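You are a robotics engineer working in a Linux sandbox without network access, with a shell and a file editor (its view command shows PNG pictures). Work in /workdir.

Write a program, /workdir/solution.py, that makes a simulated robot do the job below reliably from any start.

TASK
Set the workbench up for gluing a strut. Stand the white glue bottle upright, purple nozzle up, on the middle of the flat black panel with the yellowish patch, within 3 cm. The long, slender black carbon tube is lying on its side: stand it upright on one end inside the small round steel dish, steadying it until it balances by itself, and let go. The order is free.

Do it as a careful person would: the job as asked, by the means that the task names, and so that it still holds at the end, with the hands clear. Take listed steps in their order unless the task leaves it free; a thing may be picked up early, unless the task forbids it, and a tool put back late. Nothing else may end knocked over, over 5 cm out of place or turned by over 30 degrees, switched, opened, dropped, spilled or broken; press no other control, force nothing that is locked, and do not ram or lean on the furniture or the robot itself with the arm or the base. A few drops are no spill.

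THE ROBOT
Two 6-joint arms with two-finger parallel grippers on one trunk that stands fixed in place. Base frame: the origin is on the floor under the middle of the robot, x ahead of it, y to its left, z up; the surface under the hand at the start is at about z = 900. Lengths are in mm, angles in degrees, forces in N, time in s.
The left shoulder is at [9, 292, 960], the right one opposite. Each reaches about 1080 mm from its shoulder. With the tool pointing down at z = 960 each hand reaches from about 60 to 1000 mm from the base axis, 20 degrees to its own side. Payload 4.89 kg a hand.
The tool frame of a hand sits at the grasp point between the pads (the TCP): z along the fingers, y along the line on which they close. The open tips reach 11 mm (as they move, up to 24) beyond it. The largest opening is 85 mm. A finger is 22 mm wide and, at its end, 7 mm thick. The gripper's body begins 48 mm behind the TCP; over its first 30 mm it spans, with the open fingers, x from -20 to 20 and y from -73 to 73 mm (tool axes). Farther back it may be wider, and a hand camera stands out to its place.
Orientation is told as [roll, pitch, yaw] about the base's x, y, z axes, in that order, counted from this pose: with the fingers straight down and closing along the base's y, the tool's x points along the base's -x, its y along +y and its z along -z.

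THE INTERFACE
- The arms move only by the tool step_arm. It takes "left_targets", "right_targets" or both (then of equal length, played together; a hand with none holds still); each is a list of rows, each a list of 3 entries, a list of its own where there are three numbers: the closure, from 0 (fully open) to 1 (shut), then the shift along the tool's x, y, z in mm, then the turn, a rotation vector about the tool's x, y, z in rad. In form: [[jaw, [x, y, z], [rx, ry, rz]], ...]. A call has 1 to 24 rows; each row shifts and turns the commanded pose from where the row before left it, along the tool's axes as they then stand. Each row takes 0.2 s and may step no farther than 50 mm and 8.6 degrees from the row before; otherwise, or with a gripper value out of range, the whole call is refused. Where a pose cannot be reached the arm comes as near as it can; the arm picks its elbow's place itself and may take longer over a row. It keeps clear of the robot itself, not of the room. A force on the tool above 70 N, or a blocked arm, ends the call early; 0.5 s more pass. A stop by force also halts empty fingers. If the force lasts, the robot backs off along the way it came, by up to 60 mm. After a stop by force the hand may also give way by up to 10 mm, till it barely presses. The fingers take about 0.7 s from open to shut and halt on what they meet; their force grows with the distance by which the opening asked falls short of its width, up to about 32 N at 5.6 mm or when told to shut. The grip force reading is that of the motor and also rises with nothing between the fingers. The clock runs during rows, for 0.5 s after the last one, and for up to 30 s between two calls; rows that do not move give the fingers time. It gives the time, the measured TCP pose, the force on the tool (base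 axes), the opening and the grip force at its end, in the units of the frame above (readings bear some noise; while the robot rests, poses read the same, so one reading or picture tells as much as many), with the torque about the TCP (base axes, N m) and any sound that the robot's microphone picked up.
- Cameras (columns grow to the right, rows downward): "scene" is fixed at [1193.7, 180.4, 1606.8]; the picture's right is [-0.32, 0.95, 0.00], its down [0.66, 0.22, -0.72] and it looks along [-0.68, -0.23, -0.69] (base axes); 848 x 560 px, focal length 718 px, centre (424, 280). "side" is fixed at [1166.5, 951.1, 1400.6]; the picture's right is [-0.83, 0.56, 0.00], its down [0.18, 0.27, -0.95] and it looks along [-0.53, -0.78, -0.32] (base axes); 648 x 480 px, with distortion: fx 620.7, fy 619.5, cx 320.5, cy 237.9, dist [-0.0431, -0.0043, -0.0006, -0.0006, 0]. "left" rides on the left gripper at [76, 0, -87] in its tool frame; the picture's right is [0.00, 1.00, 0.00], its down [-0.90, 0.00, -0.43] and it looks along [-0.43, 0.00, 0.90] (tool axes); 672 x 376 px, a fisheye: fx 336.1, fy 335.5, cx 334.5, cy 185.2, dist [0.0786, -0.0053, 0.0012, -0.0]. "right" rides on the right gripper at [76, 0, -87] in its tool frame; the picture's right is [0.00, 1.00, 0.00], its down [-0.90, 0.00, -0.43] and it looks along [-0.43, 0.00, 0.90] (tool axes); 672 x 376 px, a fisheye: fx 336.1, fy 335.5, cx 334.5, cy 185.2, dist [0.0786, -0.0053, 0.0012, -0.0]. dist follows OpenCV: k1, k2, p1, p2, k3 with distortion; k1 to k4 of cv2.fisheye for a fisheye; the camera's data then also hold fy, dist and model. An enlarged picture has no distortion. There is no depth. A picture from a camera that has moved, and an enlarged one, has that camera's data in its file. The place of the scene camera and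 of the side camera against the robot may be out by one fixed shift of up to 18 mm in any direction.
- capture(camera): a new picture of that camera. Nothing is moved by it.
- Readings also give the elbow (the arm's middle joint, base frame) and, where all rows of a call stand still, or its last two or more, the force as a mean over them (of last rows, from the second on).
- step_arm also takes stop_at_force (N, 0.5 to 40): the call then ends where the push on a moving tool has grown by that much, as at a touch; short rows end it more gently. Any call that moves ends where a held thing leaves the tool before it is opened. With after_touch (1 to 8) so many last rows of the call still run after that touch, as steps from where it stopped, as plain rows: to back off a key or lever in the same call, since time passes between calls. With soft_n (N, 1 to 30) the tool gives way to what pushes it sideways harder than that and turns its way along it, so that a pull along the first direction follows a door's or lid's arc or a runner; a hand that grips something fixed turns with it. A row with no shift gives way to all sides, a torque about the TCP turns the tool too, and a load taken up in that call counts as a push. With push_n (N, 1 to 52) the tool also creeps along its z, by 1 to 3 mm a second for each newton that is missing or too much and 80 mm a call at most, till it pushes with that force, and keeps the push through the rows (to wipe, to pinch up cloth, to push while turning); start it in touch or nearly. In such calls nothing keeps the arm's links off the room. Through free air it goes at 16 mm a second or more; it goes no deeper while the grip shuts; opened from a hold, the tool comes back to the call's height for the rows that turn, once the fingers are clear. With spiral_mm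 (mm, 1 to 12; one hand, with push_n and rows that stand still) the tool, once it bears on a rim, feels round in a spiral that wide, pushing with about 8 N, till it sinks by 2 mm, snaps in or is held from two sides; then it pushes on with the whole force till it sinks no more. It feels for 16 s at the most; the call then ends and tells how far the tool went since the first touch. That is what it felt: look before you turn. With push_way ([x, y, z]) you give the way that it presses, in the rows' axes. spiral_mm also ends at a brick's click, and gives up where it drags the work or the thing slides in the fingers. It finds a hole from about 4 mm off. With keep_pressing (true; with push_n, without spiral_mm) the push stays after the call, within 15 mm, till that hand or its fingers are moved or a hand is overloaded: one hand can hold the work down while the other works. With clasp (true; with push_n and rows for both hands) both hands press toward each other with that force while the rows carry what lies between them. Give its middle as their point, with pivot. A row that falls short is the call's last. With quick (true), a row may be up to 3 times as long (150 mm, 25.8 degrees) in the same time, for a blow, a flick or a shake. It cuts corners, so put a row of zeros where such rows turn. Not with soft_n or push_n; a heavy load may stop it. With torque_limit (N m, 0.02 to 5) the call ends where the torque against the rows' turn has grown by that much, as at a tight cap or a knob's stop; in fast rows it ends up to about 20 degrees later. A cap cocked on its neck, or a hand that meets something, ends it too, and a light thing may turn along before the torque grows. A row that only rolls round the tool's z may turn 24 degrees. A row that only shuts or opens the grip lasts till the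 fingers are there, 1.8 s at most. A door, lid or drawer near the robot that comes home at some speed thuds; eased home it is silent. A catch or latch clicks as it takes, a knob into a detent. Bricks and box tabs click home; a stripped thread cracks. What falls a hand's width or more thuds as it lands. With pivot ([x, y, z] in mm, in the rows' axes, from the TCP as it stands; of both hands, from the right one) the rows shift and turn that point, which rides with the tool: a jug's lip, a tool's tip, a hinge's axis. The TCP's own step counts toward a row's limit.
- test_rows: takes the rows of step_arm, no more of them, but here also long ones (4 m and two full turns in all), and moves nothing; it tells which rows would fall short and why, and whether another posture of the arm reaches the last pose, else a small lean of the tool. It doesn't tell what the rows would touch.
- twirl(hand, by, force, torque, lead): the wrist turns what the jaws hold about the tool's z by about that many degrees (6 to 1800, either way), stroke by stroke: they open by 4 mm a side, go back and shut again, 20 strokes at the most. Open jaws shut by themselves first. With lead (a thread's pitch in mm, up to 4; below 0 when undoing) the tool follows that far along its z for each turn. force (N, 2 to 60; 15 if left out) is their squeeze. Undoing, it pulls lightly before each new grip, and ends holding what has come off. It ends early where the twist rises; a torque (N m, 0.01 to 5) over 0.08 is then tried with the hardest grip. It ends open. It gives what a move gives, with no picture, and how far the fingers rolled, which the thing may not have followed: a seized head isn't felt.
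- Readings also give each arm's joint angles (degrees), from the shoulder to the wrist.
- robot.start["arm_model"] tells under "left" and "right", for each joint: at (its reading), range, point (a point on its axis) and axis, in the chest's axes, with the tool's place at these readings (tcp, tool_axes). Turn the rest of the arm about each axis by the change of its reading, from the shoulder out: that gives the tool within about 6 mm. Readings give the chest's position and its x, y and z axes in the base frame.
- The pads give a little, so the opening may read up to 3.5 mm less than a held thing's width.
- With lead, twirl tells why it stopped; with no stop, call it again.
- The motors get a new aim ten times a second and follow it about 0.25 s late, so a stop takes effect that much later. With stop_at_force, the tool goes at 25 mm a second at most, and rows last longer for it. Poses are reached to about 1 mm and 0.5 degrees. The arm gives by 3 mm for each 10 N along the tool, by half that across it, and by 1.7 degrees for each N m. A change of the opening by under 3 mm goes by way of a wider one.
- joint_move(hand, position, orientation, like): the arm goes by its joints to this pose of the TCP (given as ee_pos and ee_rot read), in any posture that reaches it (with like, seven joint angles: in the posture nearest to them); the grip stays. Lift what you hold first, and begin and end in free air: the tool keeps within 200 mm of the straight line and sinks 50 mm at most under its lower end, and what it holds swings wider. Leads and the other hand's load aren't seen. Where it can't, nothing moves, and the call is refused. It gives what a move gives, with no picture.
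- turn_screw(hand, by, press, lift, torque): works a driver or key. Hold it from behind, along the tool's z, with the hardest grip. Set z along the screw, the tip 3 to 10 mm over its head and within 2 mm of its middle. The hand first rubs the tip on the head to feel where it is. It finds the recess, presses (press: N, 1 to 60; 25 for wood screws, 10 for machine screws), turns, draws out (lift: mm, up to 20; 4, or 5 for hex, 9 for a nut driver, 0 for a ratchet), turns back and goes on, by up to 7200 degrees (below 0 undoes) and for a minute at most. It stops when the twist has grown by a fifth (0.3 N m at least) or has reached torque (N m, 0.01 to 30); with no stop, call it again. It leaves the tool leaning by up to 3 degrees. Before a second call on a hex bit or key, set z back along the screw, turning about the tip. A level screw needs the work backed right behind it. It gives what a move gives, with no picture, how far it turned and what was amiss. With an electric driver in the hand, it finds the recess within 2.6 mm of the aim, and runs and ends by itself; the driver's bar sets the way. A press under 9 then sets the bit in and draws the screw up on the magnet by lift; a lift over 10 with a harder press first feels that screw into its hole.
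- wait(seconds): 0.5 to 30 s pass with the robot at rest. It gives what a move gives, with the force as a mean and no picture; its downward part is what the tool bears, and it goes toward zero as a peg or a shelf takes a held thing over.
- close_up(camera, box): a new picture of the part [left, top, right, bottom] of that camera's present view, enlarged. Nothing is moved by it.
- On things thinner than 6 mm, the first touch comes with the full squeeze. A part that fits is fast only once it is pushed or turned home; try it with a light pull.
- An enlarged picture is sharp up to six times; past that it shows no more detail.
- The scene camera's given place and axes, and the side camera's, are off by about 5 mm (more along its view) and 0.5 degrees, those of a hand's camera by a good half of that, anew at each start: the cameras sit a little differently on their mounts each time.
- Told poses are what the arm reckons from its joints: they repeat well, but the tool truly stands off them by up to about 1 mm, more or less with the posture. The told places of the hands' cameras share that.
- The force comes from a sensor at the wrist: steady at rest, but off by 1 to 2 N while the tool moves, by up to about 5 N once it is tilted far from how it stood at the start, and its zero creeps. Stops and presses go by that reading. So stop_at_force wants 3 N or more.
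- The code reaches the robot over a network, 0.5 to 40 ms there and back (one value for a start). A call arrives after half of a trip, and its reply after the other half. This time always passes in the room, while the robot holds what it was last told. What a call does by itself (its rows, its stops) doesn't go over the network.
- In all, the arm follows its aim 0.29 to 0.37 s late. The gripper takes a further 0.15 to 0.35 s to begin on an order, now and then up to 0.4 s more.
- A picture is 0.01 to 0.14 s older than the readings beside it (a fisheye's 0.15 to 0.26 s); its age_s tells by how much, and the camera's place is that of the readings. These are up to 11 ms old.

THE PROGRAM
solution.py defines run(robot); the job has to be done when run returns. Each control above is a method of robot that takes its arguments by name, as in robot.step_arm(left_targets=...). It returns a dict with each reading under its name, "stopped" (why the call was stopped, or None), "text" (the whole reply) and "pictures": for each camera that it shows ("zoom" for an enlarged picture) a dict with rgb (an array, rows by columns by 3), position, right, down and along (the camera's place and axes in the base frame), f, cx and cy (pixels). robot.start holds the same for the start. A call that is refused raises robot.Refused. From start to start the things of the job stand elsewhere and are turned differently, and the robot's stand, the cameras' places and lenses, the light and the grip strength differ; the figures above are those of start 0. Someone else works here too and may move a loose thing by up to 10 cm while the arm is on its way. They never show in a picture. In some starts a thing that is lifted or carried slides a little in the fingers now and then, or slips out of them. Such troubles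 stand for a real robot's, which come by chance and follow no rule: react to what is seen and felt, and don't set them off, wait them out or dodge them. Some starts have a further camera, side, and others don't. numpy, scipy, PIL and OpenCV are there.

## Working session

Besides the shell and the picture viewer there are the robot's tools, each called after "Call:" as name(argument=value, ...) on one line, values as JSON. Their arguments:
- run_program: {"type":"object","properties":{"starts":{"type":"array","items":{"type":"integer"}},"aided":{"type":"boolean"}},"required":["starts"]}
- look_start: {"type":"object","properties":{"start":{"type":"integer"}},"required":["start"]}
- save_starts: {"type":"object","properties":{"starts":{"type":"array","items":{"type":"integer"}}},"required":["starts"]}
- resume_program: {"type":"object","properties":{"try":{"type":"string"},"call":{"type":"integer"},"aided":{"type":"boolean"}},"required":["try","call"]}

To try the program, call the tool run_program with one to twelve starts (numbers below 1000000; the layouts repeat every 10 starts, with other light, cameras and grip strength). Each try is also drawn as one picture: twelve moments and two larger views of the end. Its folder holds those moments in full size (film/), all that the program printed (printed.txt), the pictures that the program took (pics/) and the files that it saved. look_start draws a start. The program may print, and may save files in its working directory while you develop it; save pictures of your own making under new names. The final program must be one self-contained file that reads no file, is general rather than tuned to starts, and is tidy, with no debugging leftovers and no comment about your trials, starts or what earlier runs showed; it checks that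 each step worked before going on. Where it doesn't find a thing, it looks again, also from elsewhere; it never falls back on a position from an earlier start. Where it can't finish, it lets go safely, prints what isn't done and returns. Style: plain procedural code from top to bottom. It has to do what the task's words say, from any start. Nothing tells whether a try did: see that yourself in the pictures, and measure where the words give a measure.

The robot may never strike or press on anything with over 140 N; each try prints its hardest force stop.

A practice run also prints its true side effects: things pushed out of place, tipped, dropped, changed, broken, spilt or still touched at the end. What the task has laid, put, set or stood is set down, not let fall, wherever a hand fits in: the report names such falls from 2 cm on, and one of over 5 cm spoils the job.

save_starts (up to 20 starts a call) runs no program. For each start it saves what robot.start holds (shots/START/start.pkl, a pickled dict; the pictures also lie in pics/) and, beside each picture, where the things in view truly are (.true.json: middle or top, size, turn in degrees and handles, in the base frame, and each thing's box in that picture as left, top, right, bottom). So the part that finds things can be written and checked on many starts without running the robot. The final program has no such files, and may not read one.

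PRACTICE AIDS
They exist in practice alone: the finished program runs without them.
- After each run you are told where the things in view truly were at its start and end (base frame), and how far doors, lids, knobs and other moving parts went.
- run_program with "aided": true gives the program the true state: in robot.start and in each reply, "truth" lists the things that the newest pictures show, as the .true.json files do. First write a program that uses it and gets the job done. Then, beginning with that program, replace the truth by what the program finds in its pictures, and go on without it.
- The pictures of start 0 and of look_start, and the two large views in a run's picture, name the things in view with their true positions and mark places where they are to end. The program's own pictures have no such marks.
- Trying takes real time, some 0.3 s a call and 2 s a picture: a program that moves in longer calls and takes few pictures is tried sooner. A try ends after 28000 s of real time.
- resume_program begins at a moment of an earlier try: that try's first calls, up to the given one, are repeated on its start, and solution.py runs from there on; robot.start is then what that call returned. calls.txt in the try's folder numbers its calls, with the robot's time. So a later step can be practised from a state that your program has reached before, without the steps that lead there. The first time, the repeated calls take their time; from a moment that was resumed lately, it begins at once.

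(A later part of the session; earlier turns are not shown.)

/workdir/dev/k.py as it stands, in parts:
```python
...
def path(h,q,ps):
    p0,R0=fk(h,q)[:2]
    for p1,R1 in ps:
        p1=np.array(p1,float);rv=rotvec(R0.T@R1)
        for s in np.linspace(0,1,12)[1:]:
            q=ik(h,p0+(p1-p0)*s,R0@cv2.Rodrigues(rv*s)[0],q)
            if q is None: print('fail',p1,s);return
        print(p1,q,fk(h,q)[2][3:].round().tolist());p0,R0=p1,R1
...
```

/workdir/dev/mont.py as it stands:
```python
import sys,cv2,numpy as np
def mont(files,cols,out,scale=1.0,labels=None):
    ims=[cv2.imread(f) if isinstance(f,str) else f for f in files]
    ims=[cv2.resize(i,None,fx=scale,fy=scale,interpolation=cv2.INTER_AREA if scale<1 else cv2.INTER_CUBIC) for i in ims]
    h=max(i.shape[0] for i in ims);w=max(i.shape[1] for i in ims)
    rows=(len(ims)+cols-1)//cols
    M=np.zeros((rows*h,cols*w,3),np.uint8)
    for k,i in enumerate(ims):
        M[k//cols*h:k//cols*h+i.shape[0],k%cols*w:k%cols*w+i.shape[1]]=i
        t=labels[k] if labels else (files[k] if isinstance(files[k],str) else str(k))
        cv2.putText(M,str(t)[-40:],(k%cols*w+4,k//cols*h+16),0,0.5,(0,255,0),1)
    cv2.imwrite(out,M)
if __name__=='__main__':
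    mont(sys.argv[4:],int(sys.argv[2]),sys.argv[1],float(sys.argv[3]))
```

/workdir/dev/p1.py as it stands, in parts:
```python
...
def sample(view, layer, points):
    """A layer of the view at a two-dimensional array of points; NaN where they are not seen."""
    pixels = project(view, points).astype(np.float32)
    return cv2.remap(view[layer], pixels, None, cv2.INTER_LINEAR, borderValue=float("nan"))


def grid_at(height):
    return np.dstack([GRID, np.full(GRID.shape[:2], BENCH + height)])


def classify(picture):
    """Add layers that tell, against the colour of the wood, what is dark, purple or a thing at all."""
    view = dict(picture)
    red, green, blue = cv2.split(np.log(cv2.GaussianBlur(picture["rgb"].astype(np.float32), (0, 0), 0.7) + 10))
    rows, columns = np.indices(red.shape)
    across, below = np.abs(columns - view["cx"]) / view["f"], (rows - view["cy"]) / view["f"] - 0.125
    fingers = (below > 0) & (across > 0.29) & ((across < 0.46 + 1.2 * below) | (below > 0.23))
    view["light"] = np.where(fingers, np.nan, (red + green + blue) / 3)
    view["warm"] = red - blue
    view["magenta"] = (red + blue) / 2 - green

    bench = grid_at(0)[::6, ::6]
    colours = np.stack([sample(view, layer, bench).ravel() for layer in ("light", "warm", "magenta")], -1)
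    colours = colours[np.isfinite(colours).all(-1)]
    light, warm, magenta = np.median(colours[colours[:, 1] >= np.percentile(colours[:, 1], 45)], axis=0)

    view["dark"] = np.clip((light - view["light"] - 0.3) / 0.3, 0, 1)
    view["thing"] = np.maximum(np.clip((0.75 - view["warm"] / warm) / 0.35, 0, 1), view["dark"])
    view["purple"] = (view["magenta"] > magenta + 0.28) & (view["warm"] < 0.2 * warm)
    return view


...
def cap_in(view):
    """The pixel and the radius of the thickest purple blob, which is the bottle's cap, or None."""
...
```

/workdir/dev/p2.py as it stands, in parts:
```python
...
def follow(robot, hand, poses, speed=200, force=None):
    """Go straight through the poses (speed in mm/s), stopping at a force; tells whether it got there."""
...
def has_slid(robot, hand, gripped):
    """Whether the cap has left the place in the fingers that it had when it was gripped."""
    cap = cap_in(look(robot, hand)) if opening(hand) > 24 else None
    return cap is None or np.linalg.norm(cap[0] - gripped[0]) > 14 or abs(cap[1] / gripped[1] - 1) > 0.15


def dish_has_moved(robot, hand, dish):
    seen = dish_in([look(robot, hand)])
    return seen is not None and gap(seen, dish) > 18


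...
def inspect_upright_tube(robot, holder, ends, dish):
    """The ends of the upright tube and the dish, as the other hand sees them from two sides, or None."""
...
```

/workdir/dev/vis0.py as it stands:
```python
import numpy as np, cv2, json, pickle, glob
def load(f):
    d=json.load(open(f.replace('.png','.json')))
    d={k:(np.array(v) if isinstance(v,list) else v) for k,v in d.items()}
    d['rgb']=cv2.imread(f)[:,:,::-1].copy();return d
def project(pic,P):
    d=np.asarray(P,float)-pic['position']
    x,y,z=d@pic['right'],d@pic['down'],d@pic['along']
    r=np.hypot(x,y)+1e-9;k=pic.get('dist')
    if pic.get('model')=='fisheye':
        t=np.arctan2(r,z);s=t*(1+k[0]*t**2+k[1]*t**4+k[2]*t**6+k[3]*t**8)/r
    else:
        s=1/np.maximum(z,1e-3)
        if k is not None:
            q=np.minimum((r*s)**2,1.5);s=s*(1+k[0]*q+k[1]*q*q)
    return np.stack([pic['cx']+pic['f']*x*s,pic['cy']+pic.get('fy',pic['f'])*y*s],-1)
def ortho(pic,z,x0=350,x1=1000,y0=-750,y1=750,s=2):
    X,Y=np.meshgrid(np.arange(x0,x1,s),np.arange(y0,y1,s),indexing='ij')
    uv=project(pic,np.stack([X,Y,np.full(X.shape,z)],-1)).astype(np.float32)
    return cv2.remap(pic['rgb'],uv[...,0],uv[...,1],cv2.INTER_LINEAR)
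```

Call:
run_program(starts=[1,2,3,4,5,6,7,8,9])

```text
start 1: the program ran to its end; ended at 177 s after 138 calls; force stops 0; side effects: none; picture: runs/011_start1/film.png
truly, at the start (base frame, mm): glue bottle middle [625.0, -384.0, 987.0], turned -39.0 degrees; carbon panel middle [638.0, 274.0, 902.0], turned 38.0 degrees; carbon tube middle [603.0, -100.0, 911.0], turned -90.0 degrees; steel dish middle [740.0, -70.0, 921.0], turned -90.0 degrees
truly, at the end (base frame, mm): glue bottle middle [638.0, 271.0, 991.0], turned -85.0 degrees; carbon panel middle [638.0, 274.0, 902.0], turned 38.0 degrees; carbon tube middle [740.0, -71.0, 1107.0], turned -177.0 degrees; steel dish middle [740.0, -70.0, 921.0], turned -90.0 degrees
truly, parts that move: shrink sleeve slides from -12 (shut) to 76 (open) mm: -0 at the start, -0 to -0 on the way, -0 at the end; outer jig screw turns from 0 (shut) to 612 (open) degrees: 0 at the start, 0 to 0 on the way, 0 at the end; near jig screw turns from 0 (shut) to 612 (open) degrees: 0 at the start, 0 to 0 on the way, 0 at the end; hot air switch turns from 0 (shut) to 24 (open) degrees: -0 at the start, -0 to -0 on the way, -0 at the end; wrench thumb screw turns from -315 (shut) to 1440 (open) degrees: 0 at the start, 0 to 0 on the way, 0 at the end
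The glue bottle stands on the panel.
The tube stands in the dish.

start 2: the program ran to its end; ended at 200 s after 148 calls; force stops 0; side effects: none; picture: runs/011_start2/film.png
truly, at the start (base frame, mm): glue bottle middle [730.0, -147.0, 987.0], turned -136.0 degrees; carbon panel middle [742.0, 425.0, 902.0], turned -108.0 degrees; carbon tube middle [653.0, -50.0, 911.0], turned -90.0 degrees; steel dish middle [790.0, -20.0, 921.0], turned -90.0 degrees
truly, at the end (base frame, mm): glue bottle middle [740.0, 419.0, 991.0], turned -87.0 degrees; carbon panel middle [742.0, 425.0, 902.0], turned -107.0 degrees; carbon tube middle [790.0, -21.0, 1107.0], turned -160.0 degrees; steel dish middle [790.0, -20.0, 921.0], turned -90.0 degrees
truly, parts that move: shrink sleeve slides from -12 (shut) to 76 (open) mm: -0 at the start, -0 to -0 on the way, -0 at the end; outer jig screw turns from 0 (shut) to 612 (open) degrees: 0 at the start, 0 to 0 on the way, 0 at the end; near jig screw turns from 0 (shut) to 612 (open) degrees: 0 at the start, 0 to 0 on the way, 0 at the end; wrench jaw slides from -4 (shut) to 16 (open) mm: 0 at the start, 0 to 0 on the way, 0 at the end; wrench thumb screw turns from -315 (shut) to 1440 (open) degrees: 0 at the start, 0 to 0 on the way, 0 at the end
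The glue bottle stands on the panel.
The tube stands in the dish.

start 3: the program ran to its end; ended at 180 s after 135 calls; force stops 0; side effects: none; picture: runs/011_start3/film.png
truly, at the start (base frame, mm): glue bottle middle [710.0, -283.0, 987.0], turned -108.0 degrees; carbon panel middle [639.0, 349.0, 902.0], turned -76.0 degrees; carbon tube middle [553.0, -50.0, 911.0], turned -90.0 degrees; steel dish middle [690.0, -20.0, 921.0], turned -90.0 degrees; brushless motor middle [820.0, 90.0, 923.0], turned -90.0 degrees; short red lead middle [820.0, -253.0, 916.0], turned -90.0 degrees; clamped circuit board middle [820.0, -290.0, 909.0], turned -90.0 degrees
truly, at the end (base frame, mm): glue bottle middle [642.0, 344.0, 991.0], turned -87.0 degrees; carbon panel middle [639.0, 349.0, 902.0], turned -76.0 degrees; carbon tube middle [693.0, -23.0, 1107.0], turned -151.0 degrees; steel dish middle [690.0, -20.0, 921.0], turned -90.0 degrees
truly, parts that move: shrink sleeve slides from -12 (shut) to 76 (open) mm: -0 at the start, -0 to -0 on the way, -0 at the end; hot air switch turns from 0 (shut) to 24 (open) degrees: -0 at the start, -0 to -0 on the way, -0 at the end; outer jig screw turns from 0 (shut) to 612 (open) degrees: 0 at the start, 0 to 0 on the way, 0 at the end; near jig screw turns from 0 (shut) to 612 (open) degrees: 0 at the start, 0 to 0 on the way, 0 at the end; wrench thumb screw turns from -315 (shut) to 1440 (open) degrees: 0 at the start, 0 to 0 on the way, 0 at the end; wrench jaw slides from -4 (shut) to 16 (open) mm: 0 at the start, 0 to 0 on the way, 0 at the end
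The glue bottle stands on the panel.
The tube stands in the dish.

start 4: the program ran to its end; ended at 245 s after 187 calls; force stops 0; side effects: none; picture: runs/011_start4/film.png
truly, at the start (base frame, mm): glue bottle middle [669.0, -188.0, 987.0], turned 12.0 degrees; carbon panel middle [610.0, 313.0, 902.0], turned 1.0 degrees; carbon tube middle [553.0, -100.0, 911.0], turned -90.0 degrees; steel dish middle [690.0, -70.0, 921.0], turned -90.0 degrees; outer jig screw middle [816.0, -186.0, 924.0], turned to 0.0 degrees (shut 0.0, open 612.0); carbon motor plate middle [820.0, -150.0, 921.0], turned -97.0 degrees; near jig screw middle [824.0, -114.0, 924.0], turned to 0.0 degrees (shut 0.0, open 612.0); assembly jig middle [820.0, -150.0, 910.0], turned -97.0 degrees; short red lead middle [820.0, -303.0, 916.0], turned -90.0 degrees; clamped circuit board middle [820.0, -340.0, 909.0], turned -90.0 degrees
truly, at the end (base frame, mm): glue bottle middle [607.0, 314.0, 991.0], turned 93.0 degrees; carbon panel middle [610.0, 313.0, 902.0], turned 1.0 degrees; carbon tube middle [688.0, -70.0, 1107.0], turned -168.0 degrees; steel dish middle [690.0, -70.0, 921.0], turned -90.0 degrees
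truly, parts that move: outer jig screw turns from 0 (shut) to 612 (open) degrees: 0 at the start, 0 to 0 on the way, 0 at the end; near jig screw turns from 0 (shut) to 612 (open) degrees: 0 at the start, 0 to 0 on the way, 0 at the end; shrink sleeve slides from -12 (shut) to 76 (open) mm: -0 at the start, -0 to -0 on the way, -0 at the end; wrench thumb screw turns from -315 (shut) to 1440 (open) degrees: 0 at the start, 0 to 0 on the way, 0 at the end; wrench jaw slides from -4 (shut) to 16 (open) mm: 0 at the start, 0 to 0 on the way, 0 at the end
The glue bottle stands on the panel.
The tube stands in the dish.

start 5: the program ran to its end; ended at 222 s after 163 calls; force stops 0; side effects: none; picture: runs/011_start5/film.png
truly, at the start (base frame, mm): glue bottle middle [777.0, -478.0, 987.0], turned -148.0 degrees; carbon panel middle [646.0, 339.0, 902.0], turned -166.0 degrees; carbon tube middle [653.0, -50.0, 911.0], turned -90.0 degrees; steel dish middle [790.0, -20.0, 921.0], turned -90.0 degrees
truly, at the end (base frame, mm): glue bottle middle [646.0, 334.0, 991.0], turned -90.0 degrees; carbon panel middle [646.0, 339.0, 902.0], turned -166.0 degrees; carbon tube middle [790.0, -22.0, 1107.0], turned 176.0 degrees; steel dish middle [790.0, -20.0, 921.0], turned -90.0 degrees
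truly, parts that move: shrink sleeve slides from -12 (shut) to 76 (open) mm: -0 at the start, -0 to -0 on the way, -0 at the end; hot air switch turns from 0 (shut) to 24 (open) degrees: -0 at the start, -0 to -0 on the way, -0 at the end; bench scale tare button slides from 0 (shut) to 2 (open) mm: -0 at the start, -0 to -0 on the way, -0 at the end; outer jig screw turns from 0 (shut) to 612 (open) degrees: 0 at the start, 0 to 0 on the way, 0 at the end; near jig screw turns from 0 (shut) to 612 (open) degrees: 0 at the start, 0 to 0 on the way, 0 at the end
The glue bottle stands on the panel.
The tube stands in the dish.

start 6: the program ran to its end; ended at 288 s after 222 calls; force stops 0; side effects: none; picture: runs/011_start6/film.png
truly, at the start (base frame, mm): glue bottle middle [611.0, -424.0, 987.0], turned -22.0 degrees; carbon panel middle [638.0, 208.0, 902.0], turned 15.0 degrees; carbon tube middle [653.0, -100.0, 911.0], turned -90.0 degrees; steel dish middle [790.0, -70.0, 921.0], turned -90.0 degrees
truly, at the end (base frame, mm): glue bottle middle [632.0, 206.0, 991.0], turned -91.0 degrees; carbon panel middle [638.0, 208.0, 902.0], turned 15.0 degrees; carbon tube middle [785.0, -69.0, 1107.0], turned -147.0 degrees; steel dish middle [790.0, -70.0, 921.0], turned -90.0 degrees
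truly, parts that move: shrink sleeve slides from -12 (shut) to 76 (open) mm: -0 at the start, -0 to -0 on the way, -0 at the end; outer jig screw turns from 0 (shut) to 612 (open) degrees: 0 at the start, 0 to 0 on the way, 0 at the end; hot air switch turns from 0 (shut) to 24 (open) degrees: -0 at the start, -0 to -0 on the way, -0 at the end; near jig screw turns from 0 (shut) to 612 (open) degrees: 0 at the start, 0 to 0 on the way, 0 at the end
The glue bottle stands on the panel.
The tube stands in the dish.

start 7: the program ran to its end; ended at 184 s after 142 calls; force stops 0; side effects: none; picture: runs/011_start7/film.png
truly, at the start (base frame, mm): glue bottle middle [541.0, -212.0, 987.0], turned 68.0 degrees; carbon panel middle [626.0, 300.0, 902.0], turned 164.0 degrees; carbon tube middle [603.0, -50.0, 911.0], turned -90.0 degrees; steel dish middle [740.0, -20.0, 921.0], turned -90.0 degrees
truly, at the end (base frame, mm): glue bottle middle [618.0, 302.0, 991.0], turned 92.0 degrees; carbon panel middle [626.0, 300.0, 902.0], turned 164.0 degrees; carbon tube middle [738.0, -17.0, 1107.0], turned -162.0 degrees; steel dish middle [740.0, -20.0, 921.0], turned -90.0 degrees
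truly, parts that move: shrink sleeve slides from -12 (shut) to 76 (open) mm: -0 at the start, -0 to -0 on the way, -0 at the end; outer jig screw turns from 0 (shut) to 612 (open) degrees: 0 at the start, 0 to 0 on the way, 0 at the end; near jig screw turns from 0 (shut) to 612 (open) degrees: 0 at the start, 0 to 0 on the way, 0 at the end
The glue bottle stands on the panel.
The tube stands in the dish.

start 8: the program ran to its end; ended at 189 s after 145 calls; force stops 0; side effects: none; picture: runs/011_start8/film.png
truly, at the start (base frame, mm): glue bottle middle [698.0, -476.0, 987.0], turned -53.0 degrees; carbon panel middle [654.0, 410.0, 902.0], turned 140.0 degrees; carbon tube middle [603.0, -50.0, 911.0], turned -90.0 degrees; steel dish middle [740.0, -20.0, 921.0], turned -90.0 degrees
truly, at the end (base frame, mm): glue bottle middle [642.0, 408.0, 991.0], turned -86.0 degrees; carbon panel middle [654.0, 410.0, 902.0], turned 140.0 degrees; carbon tube middle [738.0, -17.0, 1107.0], turned -160.0 degrees; steel dish middle [740.0, -20.0, 921.0], turned -90.0 degrees
truly, parts that move: shrink sleeve slides from -12 (shut) to 76 (open) mm: -0 at the start, -0 to -0 on the way, -0 at the end; hot air switch turns from 0 (shut) to 24 (open) degrees: -0 at the start, -0 to -0 on the way, -0 at the end; bench scale tare button slides from 0 (shut) to 2 (open) mm: -0 at the start, -0 to -0 on the way, -0 at the end; outer jig screw turns from 0 (shut) to 612 (open) degrees: 0 at the start, 0 to 0 on the way, 0 at the end; near jig screw turns from 0 (shut) to 612 (open) degrees: 0 at the start, 0 to 0 on the way, 0 at the end
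The glue bottle stands on the panel.
The tube stands in the dish.

start 9: the program ran to its end; ended at 291 s after 227 calls; force stops 0; side effects: none; picture: runs/011_start9/film.png
truly, at the start (base frame, mm): glue bottle middle [710.0, -454.0, 987.0], turned 50.0 degrees; carbon panel middle [655.0, 445.0, 902.0], turned 119.0 degrees; carbon tube middle [603.0, 0.0, 911.0], turned -90.0 degrees; steel dish middle [740.0, 30.0, 921.0], turned -90.0 degrees
truly, at the end (base frame, mm): glue bottle middle [652.0, 434.0, 991.0], turned 91.0 degrees; carbon panel middle [655.0, 445.0, 902.0], turned 119.0 degrees; carbon tube middle [739.0, 30.0, 1107.0], turned -146.0 degrees; steel dish middle [740.0, 30.0, 921.0], turned -90.0 degrees
truly, parts that move: shrink sleeve slides from -12 (shut) to 76 (open) mm: -0 at the start, -0 to -0 on the way, -0 at the end; hot air switch turns from 0 (shut) to 24 (open) degrees: -0 at the start, -0 to -0 on the way, -0 at the end; bench scale tare button slides from 0 (shut) to 2 (open) mm: -0 at the start, -0 to -0 on the way, -0 at the end; throttle dial turns from 0 (shut) to 270 (open) degrees: 0 at the start, 0 to 0 on the way, 0 at the end; outer jig screw turns from 0 (shut) to 612 (open) degrees: 0 at the start, 0 to 0 on the way, 0 at the end; near jig screw turns from 0 (shut) to 612 (open) degrees: 0 at the start, 0 to 0 on the way, 0 at the end; wrench thumb screw turns from -315 (shut) to 1440 (open) degrees: 0 at the start, 0 to 0 on the way, 0 at the end; wrench jaw slides from -4 (shut) to 16 (open) mm: 0 at the start, 0 to 0 on the way, 0 at the end
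The glue bottle stands on the panel.
The tube stands in the dish.
```

```bash
cd /workdir; cat > dev/brief.sh <<'E'
#!/bin/sh
# short view of a traced run
for d in "$@"; do echo "== $d"; grep -E "bottle_in|plan_carry|has_slid.*True|dish_has_moved.*True|touch_down|grip \[.* 1.00\]|carry_bottle|righting|right_bottle|plan_raising|lay_tube|inspect_upright|inspect_lying|stand_tube|place_bottle|on_panel|follow.*False" $d/log.txt | grep -vE "^[0-9.]+    follow.*(10|7|5)\] -> False" | sed -E 's/ stopped in row ([0-9]+).*/ stop\1/; s/axis:\[[^]]*\]//; s/has_slid.*True/SLID/; s/inspect_upright_tube.*tilt/upright tilt/' | cut -c1-170; done
E
chmod +x dev/brief.sh; dev/brief.sh runs/011_start{4,6,9}
```

```text
== runs/011_start4
8.2  bottle_in  -> {cap:[670.0, -186.8, 1042.0]  upright:True rise:90.00 heading:15}
8.2   plan_carry  -> [right R[0, 0, 15] R[0, 0, 90] [9: [[670.0, -186.8] True] .. [[630.0, 132.5] True]]]
16.9   grip [right 1.00] -> 29.10 at [669.5, -188.0, 1050.4] w29.1 F[-0.1, 0.2, 0.2] 
24.9   SLID
27.0   touch_down [right 28.80 10] -> True at [670.3, -188.7, 1068.8] w28.8 F[-0.7, 0.0, -2.9] stop2
29.9  carry_bottle  -> None
37.7  bottle_in  -> {cap:[671.1, -188.2, 1042.0]  upright:True rise:90.00 heading:81}
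37.7   plan_carry  -> [right R[0, 0, 81] R[0, 0, 90] [9: [[671.1, -188.2] True] .. [[630.0, 132.5] True]]]
47.4   grip [right 1.00] -> 29.10 at [669.8, -188.2, 1049.7] w29.1 F[0.8, 0.3, 0.5] 
48.7   SLID
50.9   touch_down [right 28.40 10] -> True at [669.8, -188.1, 1068.4] w29.7 F[0.0, -0.3, 0.3] stop3
53.8  carry_bottle  -> None
61.4  bottle_in  -> {cap:[657.4, -186.7, 1042.0]  upright:True rise:90.00 heading:81}
61.4   plan_carry  -> [right R[0, 0, 81] R[0, 0, 90] [9: [[657.4, -186.7] True] .. [[630.0, 137.5] True]]]
71.7   grip [right 1.00] -> 29.10 at [656.0, -185.1, 1050.5] w29.1 F[0.0, -0.2, 1.0] 
100.1   touch_down [right 28.10 10] -> True at [630.3, 138.0, 1050.3] w29.1 F[0.1, 0.6, -2.0] stop3
103.2  carry_bottle  -> None
111.5  bottle_in  -> {cap:[627.7, 136.5, 1042.0]  upright:True rise:90.00 heading:87}
111.5   plan_carry  -> [left R[0, 0, 87] R[0, 0, 90] [5: [[627.7, 136.5] True] .. [[605.0, 312.5] True]]]
121.5   grip [left 1.00] -> 29.10 at [627.4, 136.0, 1051.2] w29.1 F[0.1, -0.2, -0.1] 
122.9   SLID
125.3   touch_down [left 27.60 10] -> True at [627.7, 136.3, 1065.1] w28.8 F[0.1, -0.2, -3.0] stop3
128.2  carry_bottle  -> None
136.0  bottle_in  -> {cap:[626.7, 137.2, 1042.0]  upright:True rise:90.00 heading:90}
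136.0   plan_carry  -> [left R[0, 0, 90] R[0, 0, 90] [5: [[626.7, 137.2] True] .. [[605.0, 312.5] True]]]
146.0   grip [left 1.00] -> 29.10 at [626.6, 136.2, 1049.8] w29.1 F[0.5, 0.5, -0.6] 
162.3   touch_down [left 28.40 10] -> True at [605.5, 312.9, 1053.6] w29.1 F[-0.2, 0.4, -2.5] stop3
165.3  carry_bottle  -> None
173.2  bottle_in  -> {cap:[607.0, 315.1, 1042.0]  upright:True rise:90.00 heading:93}
173.2 place_bottle  -> True
181.0  inspect_lying_tube  -> [[554.3, -299.0, 911.0], [553.4, 101.0, 911.0]]
181.0  plan_raising  -> [right [[554.3, -299.0, 911.0], [553.4, 101.0, 911.0]] 45]
194.2   touch_down [right 18.50 7] -> True at [553.0, -88.9, 920.8] w50.7 F[0.9, 0.5, 0.9] stop3
196.4   grip [right 1.00] -> 21.60 at [552.8, -88.7, 925.0] w21.6 F[0.3, 0.2, 0.4] 
211.9   upright tilt 0.26 off 1.8
219.0   touch_down [right 26.58 5] -> True at [677.4, -79.8, 1118.7] w21.6 F[0.6, 2.5, 0.4] stop3
224.0   upright tilt 0.18 off 0.9
242.1  upright tilt 0.24 off 1.2
242.1 stand_tube  -> True
244.5 bottle_is_on_panel  -> True
== runs/011_start6
9.2  bottle_in  -> {cap:[610.5, -422.5, 1042.0]  upright:True rise:90.00 heading:159}
9.2   plan_carry  -> [right R[0, 0, -21] R[0, 0, -90] [13: [[610.5, -422.5] True] .. [[725.0, 52.5] True]]]
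17.1   grip [right 1.00] -> 29.20 at [612.8, -423.3, 1049.5] w29.2 F[-0.2, -0.7, 0.4] 
26.5   SLID
28.6   touch_down [right 29.30 10] -> True at [652.1, -415.2, 1069.3] w29.2 F[-0.2, -0.5, -2.6] stop2
31.6  carry_bottle  -> None
39.9  bottle_in  -> {cap:[643.0, -412.0, 1042.0]  upright:True rise:90.00 heading:81}
39.9   plan_carry  -> [right R[0, 0, 81] R[0, 0, 90] [12: [[643.0, -412.0] True] .. [[725.0, 50.0] True]]]
49.7   grip [right 1.00] -> 29.50 at [641.9, -412.5, 1050.8] w29.5 F[-0.1, -0.8, 0.3] 
51.2   SLID
53.4   touch_down [right 28.40 10] -> True at [642.1, -412.2, 1068.4] w29.2 F[0.3, -0.2, -0.2] stop3
56.1  carry_bottle  -> None
64.1  bottle_in  -> {cap:[642.1, -411.8, 1042.0]  upright:True rise:90.00 heading:81}
64.1   plan_carry  -> [right R[0, 0, 81] R[0, 0, 90] [12: [[642.1, -411.8] True] .. [[725.0, 50.0] True]]]
74.1   grip [right 1.00] -> 29.20 at [640.7, -413.1, 1050.1] w29.2 F[-0.1, -0.4, 0.3] 
82.4   follow [right [[[727.5, -340.0, 1068.0] R[0, 0, 90]]] 25] -> False at [709.4, -358.0, 1069.7] w28.8 F[0.9, -0.7, -0.4] stop10
84.4   touch_down [right 29.70 10] -> True at [709.0, -358.2, 1069.7] w28.8 F[-0.2, -0.3, -2.2] stop3
87.2  carry_bottle  -> None
95.6  bottle_in  -> {cap:[708.3, -364.6, 1042.0]  upright:True rise:90.00 heading:93}
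95.6   plan_carry  -> [right R[0, 0, 93] R[0, 0, 90] [10: [[708.3, -364.6] True] .. [[707.5, 15.0] True]]]
106.2   grip [right 1.00] -> 29.20 at [707.2, -363.8, 1050.6] w29.2 F[-0.3, 0.1, 0.3] 
113.6   follow [right [[[732.5, -282.5, 1068.0] R[0, 0, 90]]] 25] -> False at [732.5, -290.0, 1069.6] w28.8 F[0.5, -0.3, 0.9] stop9
115.7   touch_down [right 29.60 10] -> True at [732.0, -290.4, 1069.5] w28.8 F[0.3, 0.2, -2.5] stop3
118.4  carry_bottle  -> None
127.4  bottle_in  -> {cap:[737.9, -300.1, 1042.0]  upright:True rise:90.00 heading:96}
127.4   plan_carry  -> [right R[0, 0, 96] R[0, 0, 90] [9: [[737.9, -300.1] True] .. [[725.0, 50.0] True]]]
138.6   grip [right 1.00] -> 29.50 at [738.2, -299.7, 1051.3] w29.5 F[-0.5, -0.4, 2.3] 
166.8   touch_down [right 27.40 10] -> True at [725.1, 50.0, 1052.3] w29.2 F[-0.3, -0.5, -2.1] stop3
170.0  carry_bottle  -> None
178.8  bottle_in  -> {cap:[721.7, 46.4, 1042.0]  upright:True rise:90.00 heading:96}
178.8   plan_carry  -> [left R[0, 0, 96] R[0, 0, 90] [6: [[721.7, 46.4] True] .. [[635.0, 205.0] True]]]
189.1   grip [left 1.00] -> 29.50 at [727.6, 45.7, 1050.1] w29.5 F[-0.6, 0.0, 0.5] 
207.5   touch_down [left 27.60 10] -> True at [635.1, 204.3, 1054.5] w29.5 F[-0.2, -0.7, -1.8] stop3
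210.5  carry_bottle  -> None
218.3  bottle_in  -> {cap:[631.6, 203.2, 1042.0]  upright:True rise:90.00 heading:90}
218.3 place_bottle  -> True
225.6  inspect_lying_tube  -> [[651.8, -297.5, 911.0], [651.6, 102.5, 911.0]]
225.6  plan_raising  -> [right [[651.8, -297.5, 911.0], [651.6, 102.5, 911.0]] 45]
237.7   touch_down [right 18.40 7] -> True at [652.5, -88.9, 920.8] w51.1 F[0.4, -0.2, 0.8] stop3
239.9   grip [right 1.00] -> 21.60 at [652.5, -88.9, 924.9] w21.6 F[0.1, -0.2, -0.2] 
255.6   upright tilt 0.48 off 2.2
262.7   touch_down [right 26.00 5] -> True at [774.8, -79.8, 1119.1] w21.6 F[-1.6, -0.3, -2.7] stop4
267.8   upright tilt 0.58 off 1.0
286.0  upright tilt 0.07 off 1.7
286.0 stand_tube  -> True
288.4 bottle_is_on_panel  -> True
== runs/011_start9
8.7  bottle_in  -> {cap:[706.1, -456.4, 1042.0]  upright:True rise:90.00 heading:42}
8.7   plan_carry  -> [right R[0, 0, 42] R[0, 0, 90] [14: [[706.1, -456.4] True] .. [[665.0, 122.5] True]]]
17.3   grip [right 1.00] -> 29.10 at [709.2, -459.3, 1049.5] w29.1 F[-0.9, 0.4, 0.6] 
46.3   SLID
50.4   touch_down [right 28.20 10] -> True at [660.2, -58.3, 1049.6] w29.1 F[-0.8, -0.2, -2.2] stop3
53.2  carry_bottle  -> None
61.0  bottle_in  -> {cap:[652.8, -55.7, 1042.0]  upright:True rise:90.00 heading:96}
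61.0   plan_carry  -> [left R[0, 0, 96] R[0, 0, 90] [12: [[652.8, -55.7] True] .. [[652.5, 435.0] True]]]
72.7   grip [left 1.00] -> 29.10 at [658.4, -53.6, 1049.6] w29.1 F[-0.4, -1.6, 0.9] 
96.1   SLID
98.2   touch_down [left 28.90 10] -> True at [677.1, 300.6, 1069.0] w28.8 F[-0.4, -1.2, -2.3] stop2
100.8  carry_bottle  -> None
108.7  bottle_in  -> {cap:[676.8, 298.4, 1042.0]  upright:True rise:90.00 heading:93}
108.7   plan_carry  -> [left R[0, 0, 93] R[0, 0, 90] [5: [[676.8, 298.4] True] .. [[650.0, 437.5] True]]]
119.0   grip [left 1.00] -> 29.10 at [677.7, 301.0, 1050.2] w29.1 F[0.1, -0.9, 0.6] 
120.3   SLID
122.4   touch_down [left 28.70 10] -> True at [677.6, 300.8, 1068.7] w28.8 F[0.4, -0.8, -2.3] stop2
125.0  carry_bottle  -> None
132.8  bottle_in  -> {cap:[675.5, 299.4, 1042.0]  upright:True rise:90.00 heading:102}
132.8   plan_carry  -> [left R[0, 0, 102] R[0, 0, 90] [5: [[675.5, 299.4] True] .. [[650.0, 437.5] True]]]
143.2   grip [left 1.00] -> 29.10 at [676.6, 301.0, 1049.4] w29.1 F[0.0, -0.1, 0.7] 
144.4   SLID
146.6   touch_down [left 29.00 10] -> True at [676.0, 301.1, 1069.1] w29.1 F[0.6, -0.9, -2.7] stop2
149.4  carry_bottle  -> None
157.2  bottle_in  -> {cap:[674.2, 298.5, 1042.0]  upright:True rise:90.00 heading:96}
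157.2   plan_carry  -> [left R[0, 0, 96] R[0, 0, 90] [5: [[674.2, 298.5] True] .. [[652.5, 435.0] True]]]
167.3   grip [left 1.00] -> 29.10 at [676.2, 300.6, 1050.1] w29.1 F[0.2, -0.6, 2.2] 
171.7   SLID
173.8   touch_down [left 28.60 10] -> True at [675.5, 330.0, 1068.6] w29.7 F[-0.4, -1.3, -2.2] stop2
176.6  carry_bottle  -> None
184.4  bottle_in  -> {cap:[691.3, 327.7, 1042.0]  upright:True rise:90.00 heading:93}
184.4   plan_carry  -> [left R[0, 0, 93] R[0, 0, 90] [[[691.3, 327.7] True] [[660.0, 362.5] True] [[652.5, 400.0] True] [[652.5, 437.5] True]]]
194.6   grip [left 1.00] -> 29.10 at [692.1, 330.8, 1049.6] w29.1 F[-0.4, -0.8, 1.0] 
207.6   touch_down [left 27.20 10] -> True at [652.6, 436.7, 1053.5] w29.1 F[0.2, -0.8, -2.1] stop3
210.4  carry_bottle  -> None
218.0  bottle_in  -> {cap:[654.5, 433.7, 1042.0]  upright:True rise:90.00 heading:90}
218.0 place_bottle  -> True
226.2  inspect_lying_tube  -> [[600.3, -203.0, 911.0], [599.0, 197.0, 911.0]]
226.2  plan_raising  -> [right [[600.3, -203.0, 911.0], [599.0, 197.0, 911.0]] 45]
237.9   touch_down [right 18.10 7] -> True at [606.3, 3.1, 920.9] w51.2 F[-0.2, -0.3, 1.6] stop3
240.1   grip [right 1.00] -> 22.10 at [606.3, 3.1, 925.2] w22.1 F[-0.3, 0.0, 0.5] 
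255.2   upright tilt 0.95 off 7.1
264.0   touch_down [right 26.86 5] -> True at [728.0, 19.7, 1110.3] w21.6 F[1.0, -4.0, -0.9] stop3
269.1   upright tilt 0.05 off 0.8
287.9  upright tilt 0.04 off 1.4
287.9 stand_tube  -> True
290.8 bottle_is_on_panel  -> True
```

```bash
cd /workdir && grep -B3 "has_slid.*True" runs/011_start*/log.txt | grep -E "cap_in|has_slid" | sed 's/runs.011_//; s/log.txt//' | paste - - | cut -c1-170; grep -E "^4[0-9]\.[0-9] +cap_in" runs/011_start9/log.txt
```

```text
start1/-41.6    cap_in  -> [[333.2, 240.2] 34.54]	start1/:41.6   has_slid [[[331.2, 258.6] 37.48]] -> True
start2/-19.4   cap_in  -> [[339.8, 262.9] 40.00]	start2/-20.7    cap_in  -> [[340.1, 238.7] 34.06]
start2/:20.7   has_slid [[[339.8, 262.9] 40.00]] -> True	start4/-18.3   has_slid [[[336.5, 265.5] 41.87]] -> False
start4/-24.9    cap_in  -> [[335.8, 237.6] 33.84]	start4/:24.9   has_slid [[[336.5, 265.5] 41.87]] -> True
start4/-47.4   cap_in  -> [[335.9, 265.7] 40.50]	start4/-48.7    cap_in  -> [[338.7, 240.9] 34.41]
start4/:48.7   has_slid [[[335.9, 265.7] 40.50]] -> True	start4/-121.5   cap_in  -> [[336.2, 268.6] 41.34]
start4/-122.9    cap_in  -> [[337.0, 247.6] 35.78]	start4/:122.9   has_slid [[[336.2, 268.6] 41.34]] -> True
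start6/-24.0   has_slid [[[337.6, 261.5] 42.19]] -> False	start6/-26.5    cap_in  -> [[336.2, 232.8] 34.79]
start6/:26.5   has_slid [[[337.6, 261.5] 42.19]] -> True	start6/-49.7   cap_in  -> [[338.3, 261.4] 40.71]
start6/-51.2    cap_in  -> [[338.2, 234.5] 34.01]	start6/:51.2   has_slid [[[338.3, 261.4] 40.71]] -> True
start9/-46.3    cap_in  -> [[326.7, 263.5] 36.24]	start9/:46.3   has_slid [[[324.1, 261.2] 31.30]] -> True
start9/-96.1    cap_in  -> [[331.5, 237.8] 31.91]	start9/:96.1   has_slid [[[329.1, 263.5] 36.89]] -> True
start9/-119.0   cap_in  -> [[329.4, 260.0] 38.01]	start9/-120.3    cap_in  -> [[331.2, 235.6] 32.80]
start9/:120.3   has_slid [[[329.4, 260.0] 38.01]] -> True	start9/-143.2   cap_in  -> [[329.8, 260.3] 38.47]
start9/-144.4    cap_in  -> [[332.9, 234.4] 32.65]	start9/:144.4   has_slid [[[329.8, 260.3] 38.47]] -> True
start9/-169.7   has_slid [[[329.3, 260.8] 38.47]] -> False	start9/-171.7    cap_in  -> [[330.2, 237.0] 32.20]
start9/:171.7   has_slid [[[329.3, 260.8] 38.47]] -> True	
40.5    cap_in  -> [[325.7, 266.5] 33.94]
43.4    cap_in  -> [[325.9, 265.1] 35.78]
46.3    cap_in  -> [[326.7, 263.5] 36.24]
```

```bash
cd /workdir && cat > /tmp/a.py <<'E'
import sys,json,cv2,numpy as np,glob
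sys.path.insert(0,'dev')
from p1 import *
from mont import mont
from vis0 import load
ims=[];lab=[]
for st in range(1,10):
  for hand in('right','left'):
    for f in sorted(glob.glob(f'runs/011_start{st}/pics/*_{hand}.png'))[1:]:
        d=load(f)
        if d['position'][2]>1160: continue
        v=classify(d);c=cap_in(v)
        if c is None or c[1]<28: continue
        u,w=int(c[0][0]),int(c[0][1])
        im=v['rgb'][:,:,::-1].copy();m=(v['purple']*255).astype(np.uint8)
        sl=np.s_[max(0,w-70):w+90,u-60:u+60]
        ims+= [np.hstack([im[sl],cv2.cvtColor(m,cv2.COLOR_GRAY2BGR)[sl]])];lab.append(f'{st} {hand} {c[1]:.0f}');break
mont(ims,5,'/tmp/m.png',1.0,lab)
E
python3 /tmp/a.py
```

```text
(no output)
```

View /tmp/m.png

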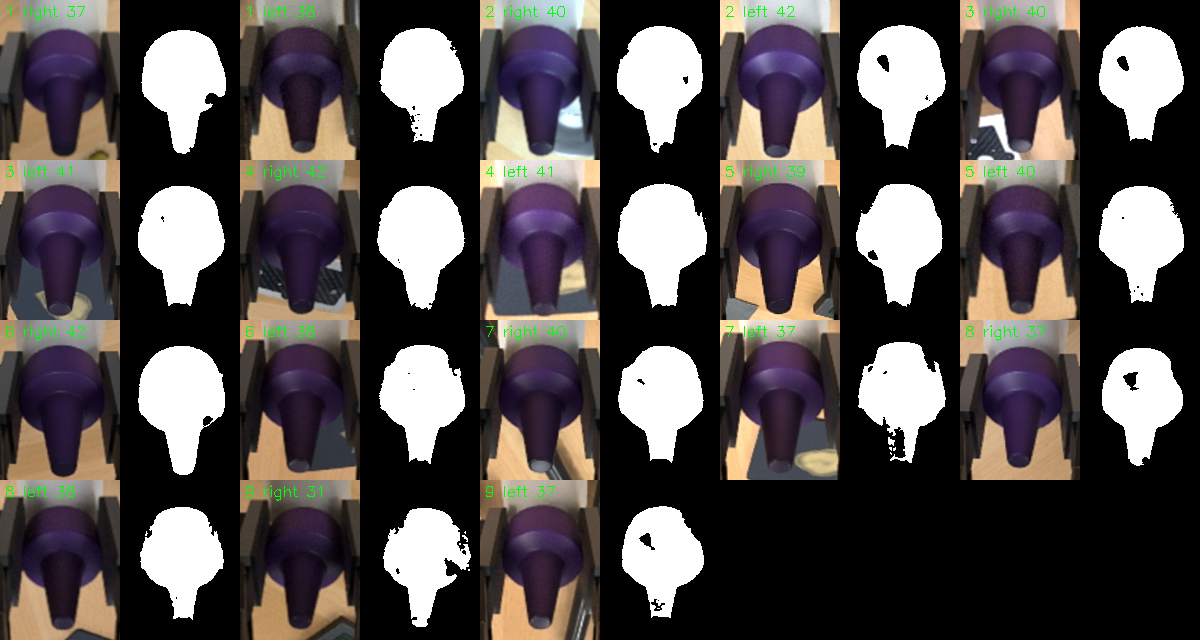

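```bash
cd /workdir && cat > /tmp/a.py <<'E'
import sys,json,cv2,numpy as np,glob
sys.path.insert(0,'dev')
from p1 import *
from mont import mont
from vis0 import load
ims=[];lab=[]
for st,hand in [(9,'right'),(7,'left'),(8,'left'),(1,'left'),(2,'left'),(6,'left')]:
    for f in sorted(glob.glob(f'runs/011_start{st}/pics/*_{hand}.png'))[1:]:
        d=load(f)
        if d['position'][2]>1160: continue
        v=classify(d);c=cap_in(v)
        if c is None or c[1]<28: continue
        bench = grid_at(0)[::6, ::6]
        colours = np.stack([sample(v, layer, bench).ravel() for layer in ("light", "warm", "magenta")], -1)
        colours = colours[np.isfinite(colours).all(-1)]
        light, warm, magenta = np.median(colours[colours[:, 1] >= np.percentile(colours[:, 1], 45)], axis=0)
        print(st,hand,light,warm,magenta)
        u,w=int(c[0][0]),int(c[0][1])
        sl=np.s_[max(0,w-110):w+90,u-80:u+80]
        im=v['rgb'][:,:,::-1].copy()
        a=cv2.applyColorMap(np.clip((v['magenta']-magenta)/0.5*255,0,255).astype(np.uint8),cv2.COLORMAP_JET)
        b=cv2.applyColorMap(np.clip((v['warm']/warm)*255,0,255).astype(np.uint8),cv2.COLORMAP_JET)
        ims+= [np.hstack([im[sl],a[sl],b[sl]])];lab.append(f'{st} {hand} {c[1]:.0f}');break
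mont(ims,2,'/tmp/m.png',1.3,lab)
E
python3 /tmp/a.py
```

```text
9 right 4.9339023 0.5837264 -0.060407043
7 left 5.2952995 0.5162321 -0.058196098
8 left 5.07349 0.47578767 -0.032846875
1 left 5.0691223 0.49089313 -0.06523952
2 left 5.3273897 0.34764463 -0.044262644
6 left 4.9966173 0.56864357 -0.0436618
```

View /tmp/m.png

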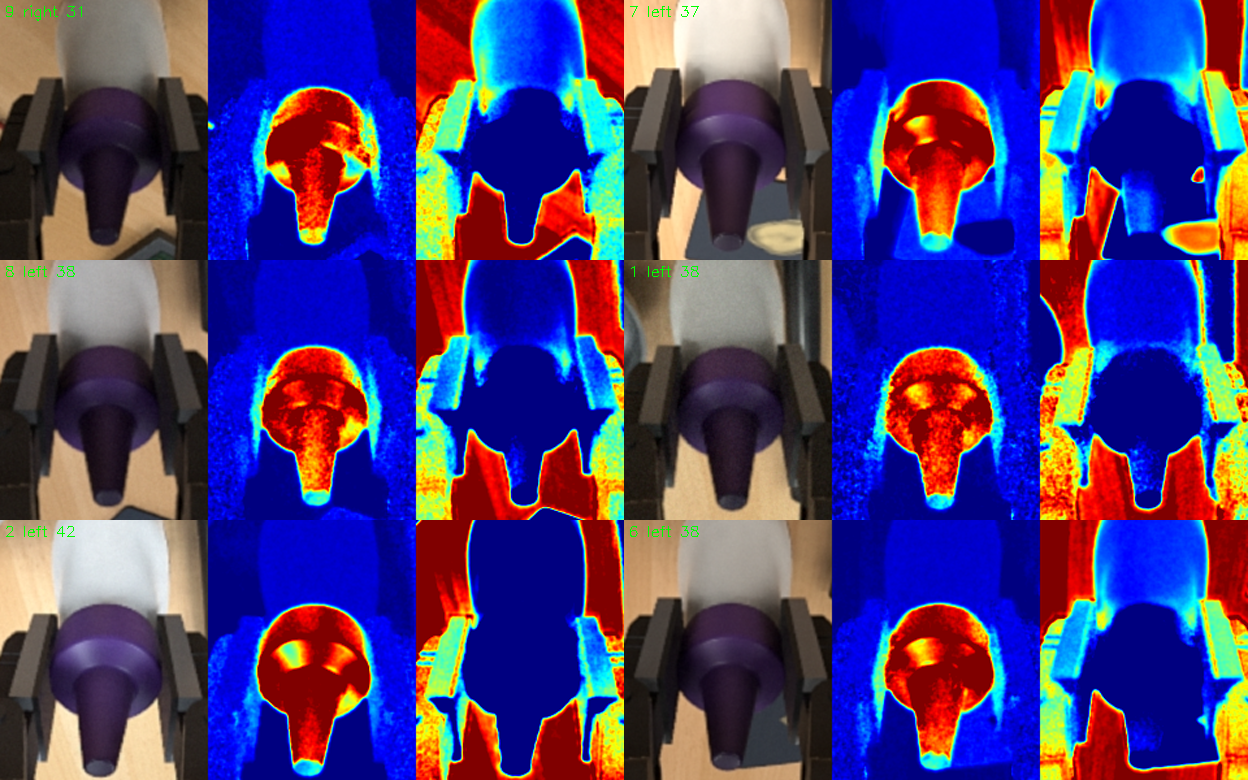

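```bash
cd /workdir && sed -i 's/view\["purple"\] = (view\["magenta"\] > magenta + 0.28) & (view\["warm"\] < 0.2 \* warm)/view["purple"] = (view["magenta"] > magenta + 0.24) \& (view["warm"] < 0.45 * warm)/' dev/p1.py && grep -n '"purple"\] =' dev/p1.py && cat > /tmp/a.py <<'E'
import sys,json,cv2,numpy as np,glob
sys.path.insert(0,'dev')
from p1 import *
from mont import mont
from vis0 import load
from multiprocessing import Pool
cv2.setNumThreads(1)
def one(f):
    d=load(f);v=classify(d)
    purple = ndimage.binary_closing(v["purple"], np.ones((3, 3)), iterations=2)
    p=ndimage.binary_fill_holes(purple);depth = ndimage.distance_transform_edt(p)
    l,n=ndimage.label(p)
    r=sorted(ndimage.maximum(depth,l,range(1,n+1)),reverse=True)+[0,0] if n else [0,0]
    return f,d['position'][2],r[0],r[1]
fs=sorted(glob.glob('runs/01[01]_start*/pics/*_left.png')+glob.glob('runs/01[01]_start*/pics/*_right.png'))
fs=[f for f in fs if '/000_' not in f]
R=Pool(4).map(one,fs)
import pickle;pickle.dump(R,open('/tmp/R.pkl','wb'))
R2=[r for r in R if r[2]>=3]
R2.sort(key=lambda r:-r[3]/r[2])
for r in R2[:15]:print(r)
print(np.histogram([r[2] for r in R if r[1]>1440],[0,1,2,3,4,5,6,7,8,10,20]))
E
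nproc; time python3 /tmp/a.py 2>/dev/null
```

```text
136:    view["purple"] = (view["magenta"] > magenta + 0.24) & (view["warm"] < 0.45 * warm)
2
('runs/011_start4/pics/100_left.png', np.float64(1448.8), np.float64(4.123105625617661), np.float64(3.605551275463989))
('runs/011_start3/pics/056_left.png', np.float64(1448.8), np.float64(5.0), np.float64(3.605551275463989))
('runs/010_start0/pics/085_left.png', np.float64(1449.1), np.float64(4.0), np.float64(2.8284271247461903))
('runs/011_start6/pics/054_left.png', np.float64(1449.4), np.float64(3.1622776601683795), np.float64(2.23606797749979))
('runs/011_start1/pics/071_right.png', np.float64(1449.8), np.float64(4.47213595499958), np.float64(3.0))
('runs/011_start8/pics/127_right.png', np.float64(1280.5), np.float64(4.47213595499958), np.float64(3.0))
('runs/011_start3/pics/053_left.png', np.float64(1448.7), np.float64(6.0), np.float64(3.605551275463989))
('runs/011_start4/pics/097_left.png', np.float64(1448.8), np.float64(6.0), np.float64(3.605551275463989))
('runs/011_start6/pics/156_left.png', np.float64(1449.4), np.float64(5.0), np.float64(3.0))
('runs/011_start5/pics/148_right.png', np.float64(1280.7), np.float64(8.48528137423857), np.float64(5.0))
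('runs/011_start5/pics/116_right.png', np.float64(1450.8), np.float64(6.4031242374328485), np.float64(3.605551275463989))
('runs/011_start2/pics/131_right.png', np.float64(1280.7), np.float64(5.656854249492381), np.float64(3.1622776601683795))
('runs/011_start8/pics/149_left.png', np.float64(1329.5), np.float64(5.830951894845301), np.float64(3.1622776601683795))
('runs/011_start6/pics/181_right.png', np.float64(1448.5), np.float64(5.656854249492381), np.float64(3.0))
('runs/011_start5/pics/109_right.png', np.float64(1450.8), np.float64(6.0), np.float64(3.1622776601683795))
(array([ 3,  0, 10,  2,  3, 13, 51, 78, 72, 13]), array([ 0,  1,  2,  3,  4,  5,  6,  7,  8, 10, 20]))
real	0m21.655s
user	0m38.882s
sys	0m3.749s
```

```bash
cd /workdir && cat > /tmp/a.py <<'E'
import sys,json,cv2,numpy as np,glob
sys.path.insert(0,'dev')
from p1 import *
from mont import mont
from vis0 import load
ims=[]
for f in ['runs/011_start4/pics/100_left.png','runs/011_start3/pics/056_left.png','runs/011_start5/pics/148_right.png','runs/011_start5/pics/116_right.png']:
    v=classify(load(f));im=v['rgb'][:,:,::-1].copy();im[v['purple']]=(0,255,0);ims.append(im)
mont(ims,2,'/tmp/m.png',1.0)
E
python3 /tmp/a.py
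```

```text
(no output)
```

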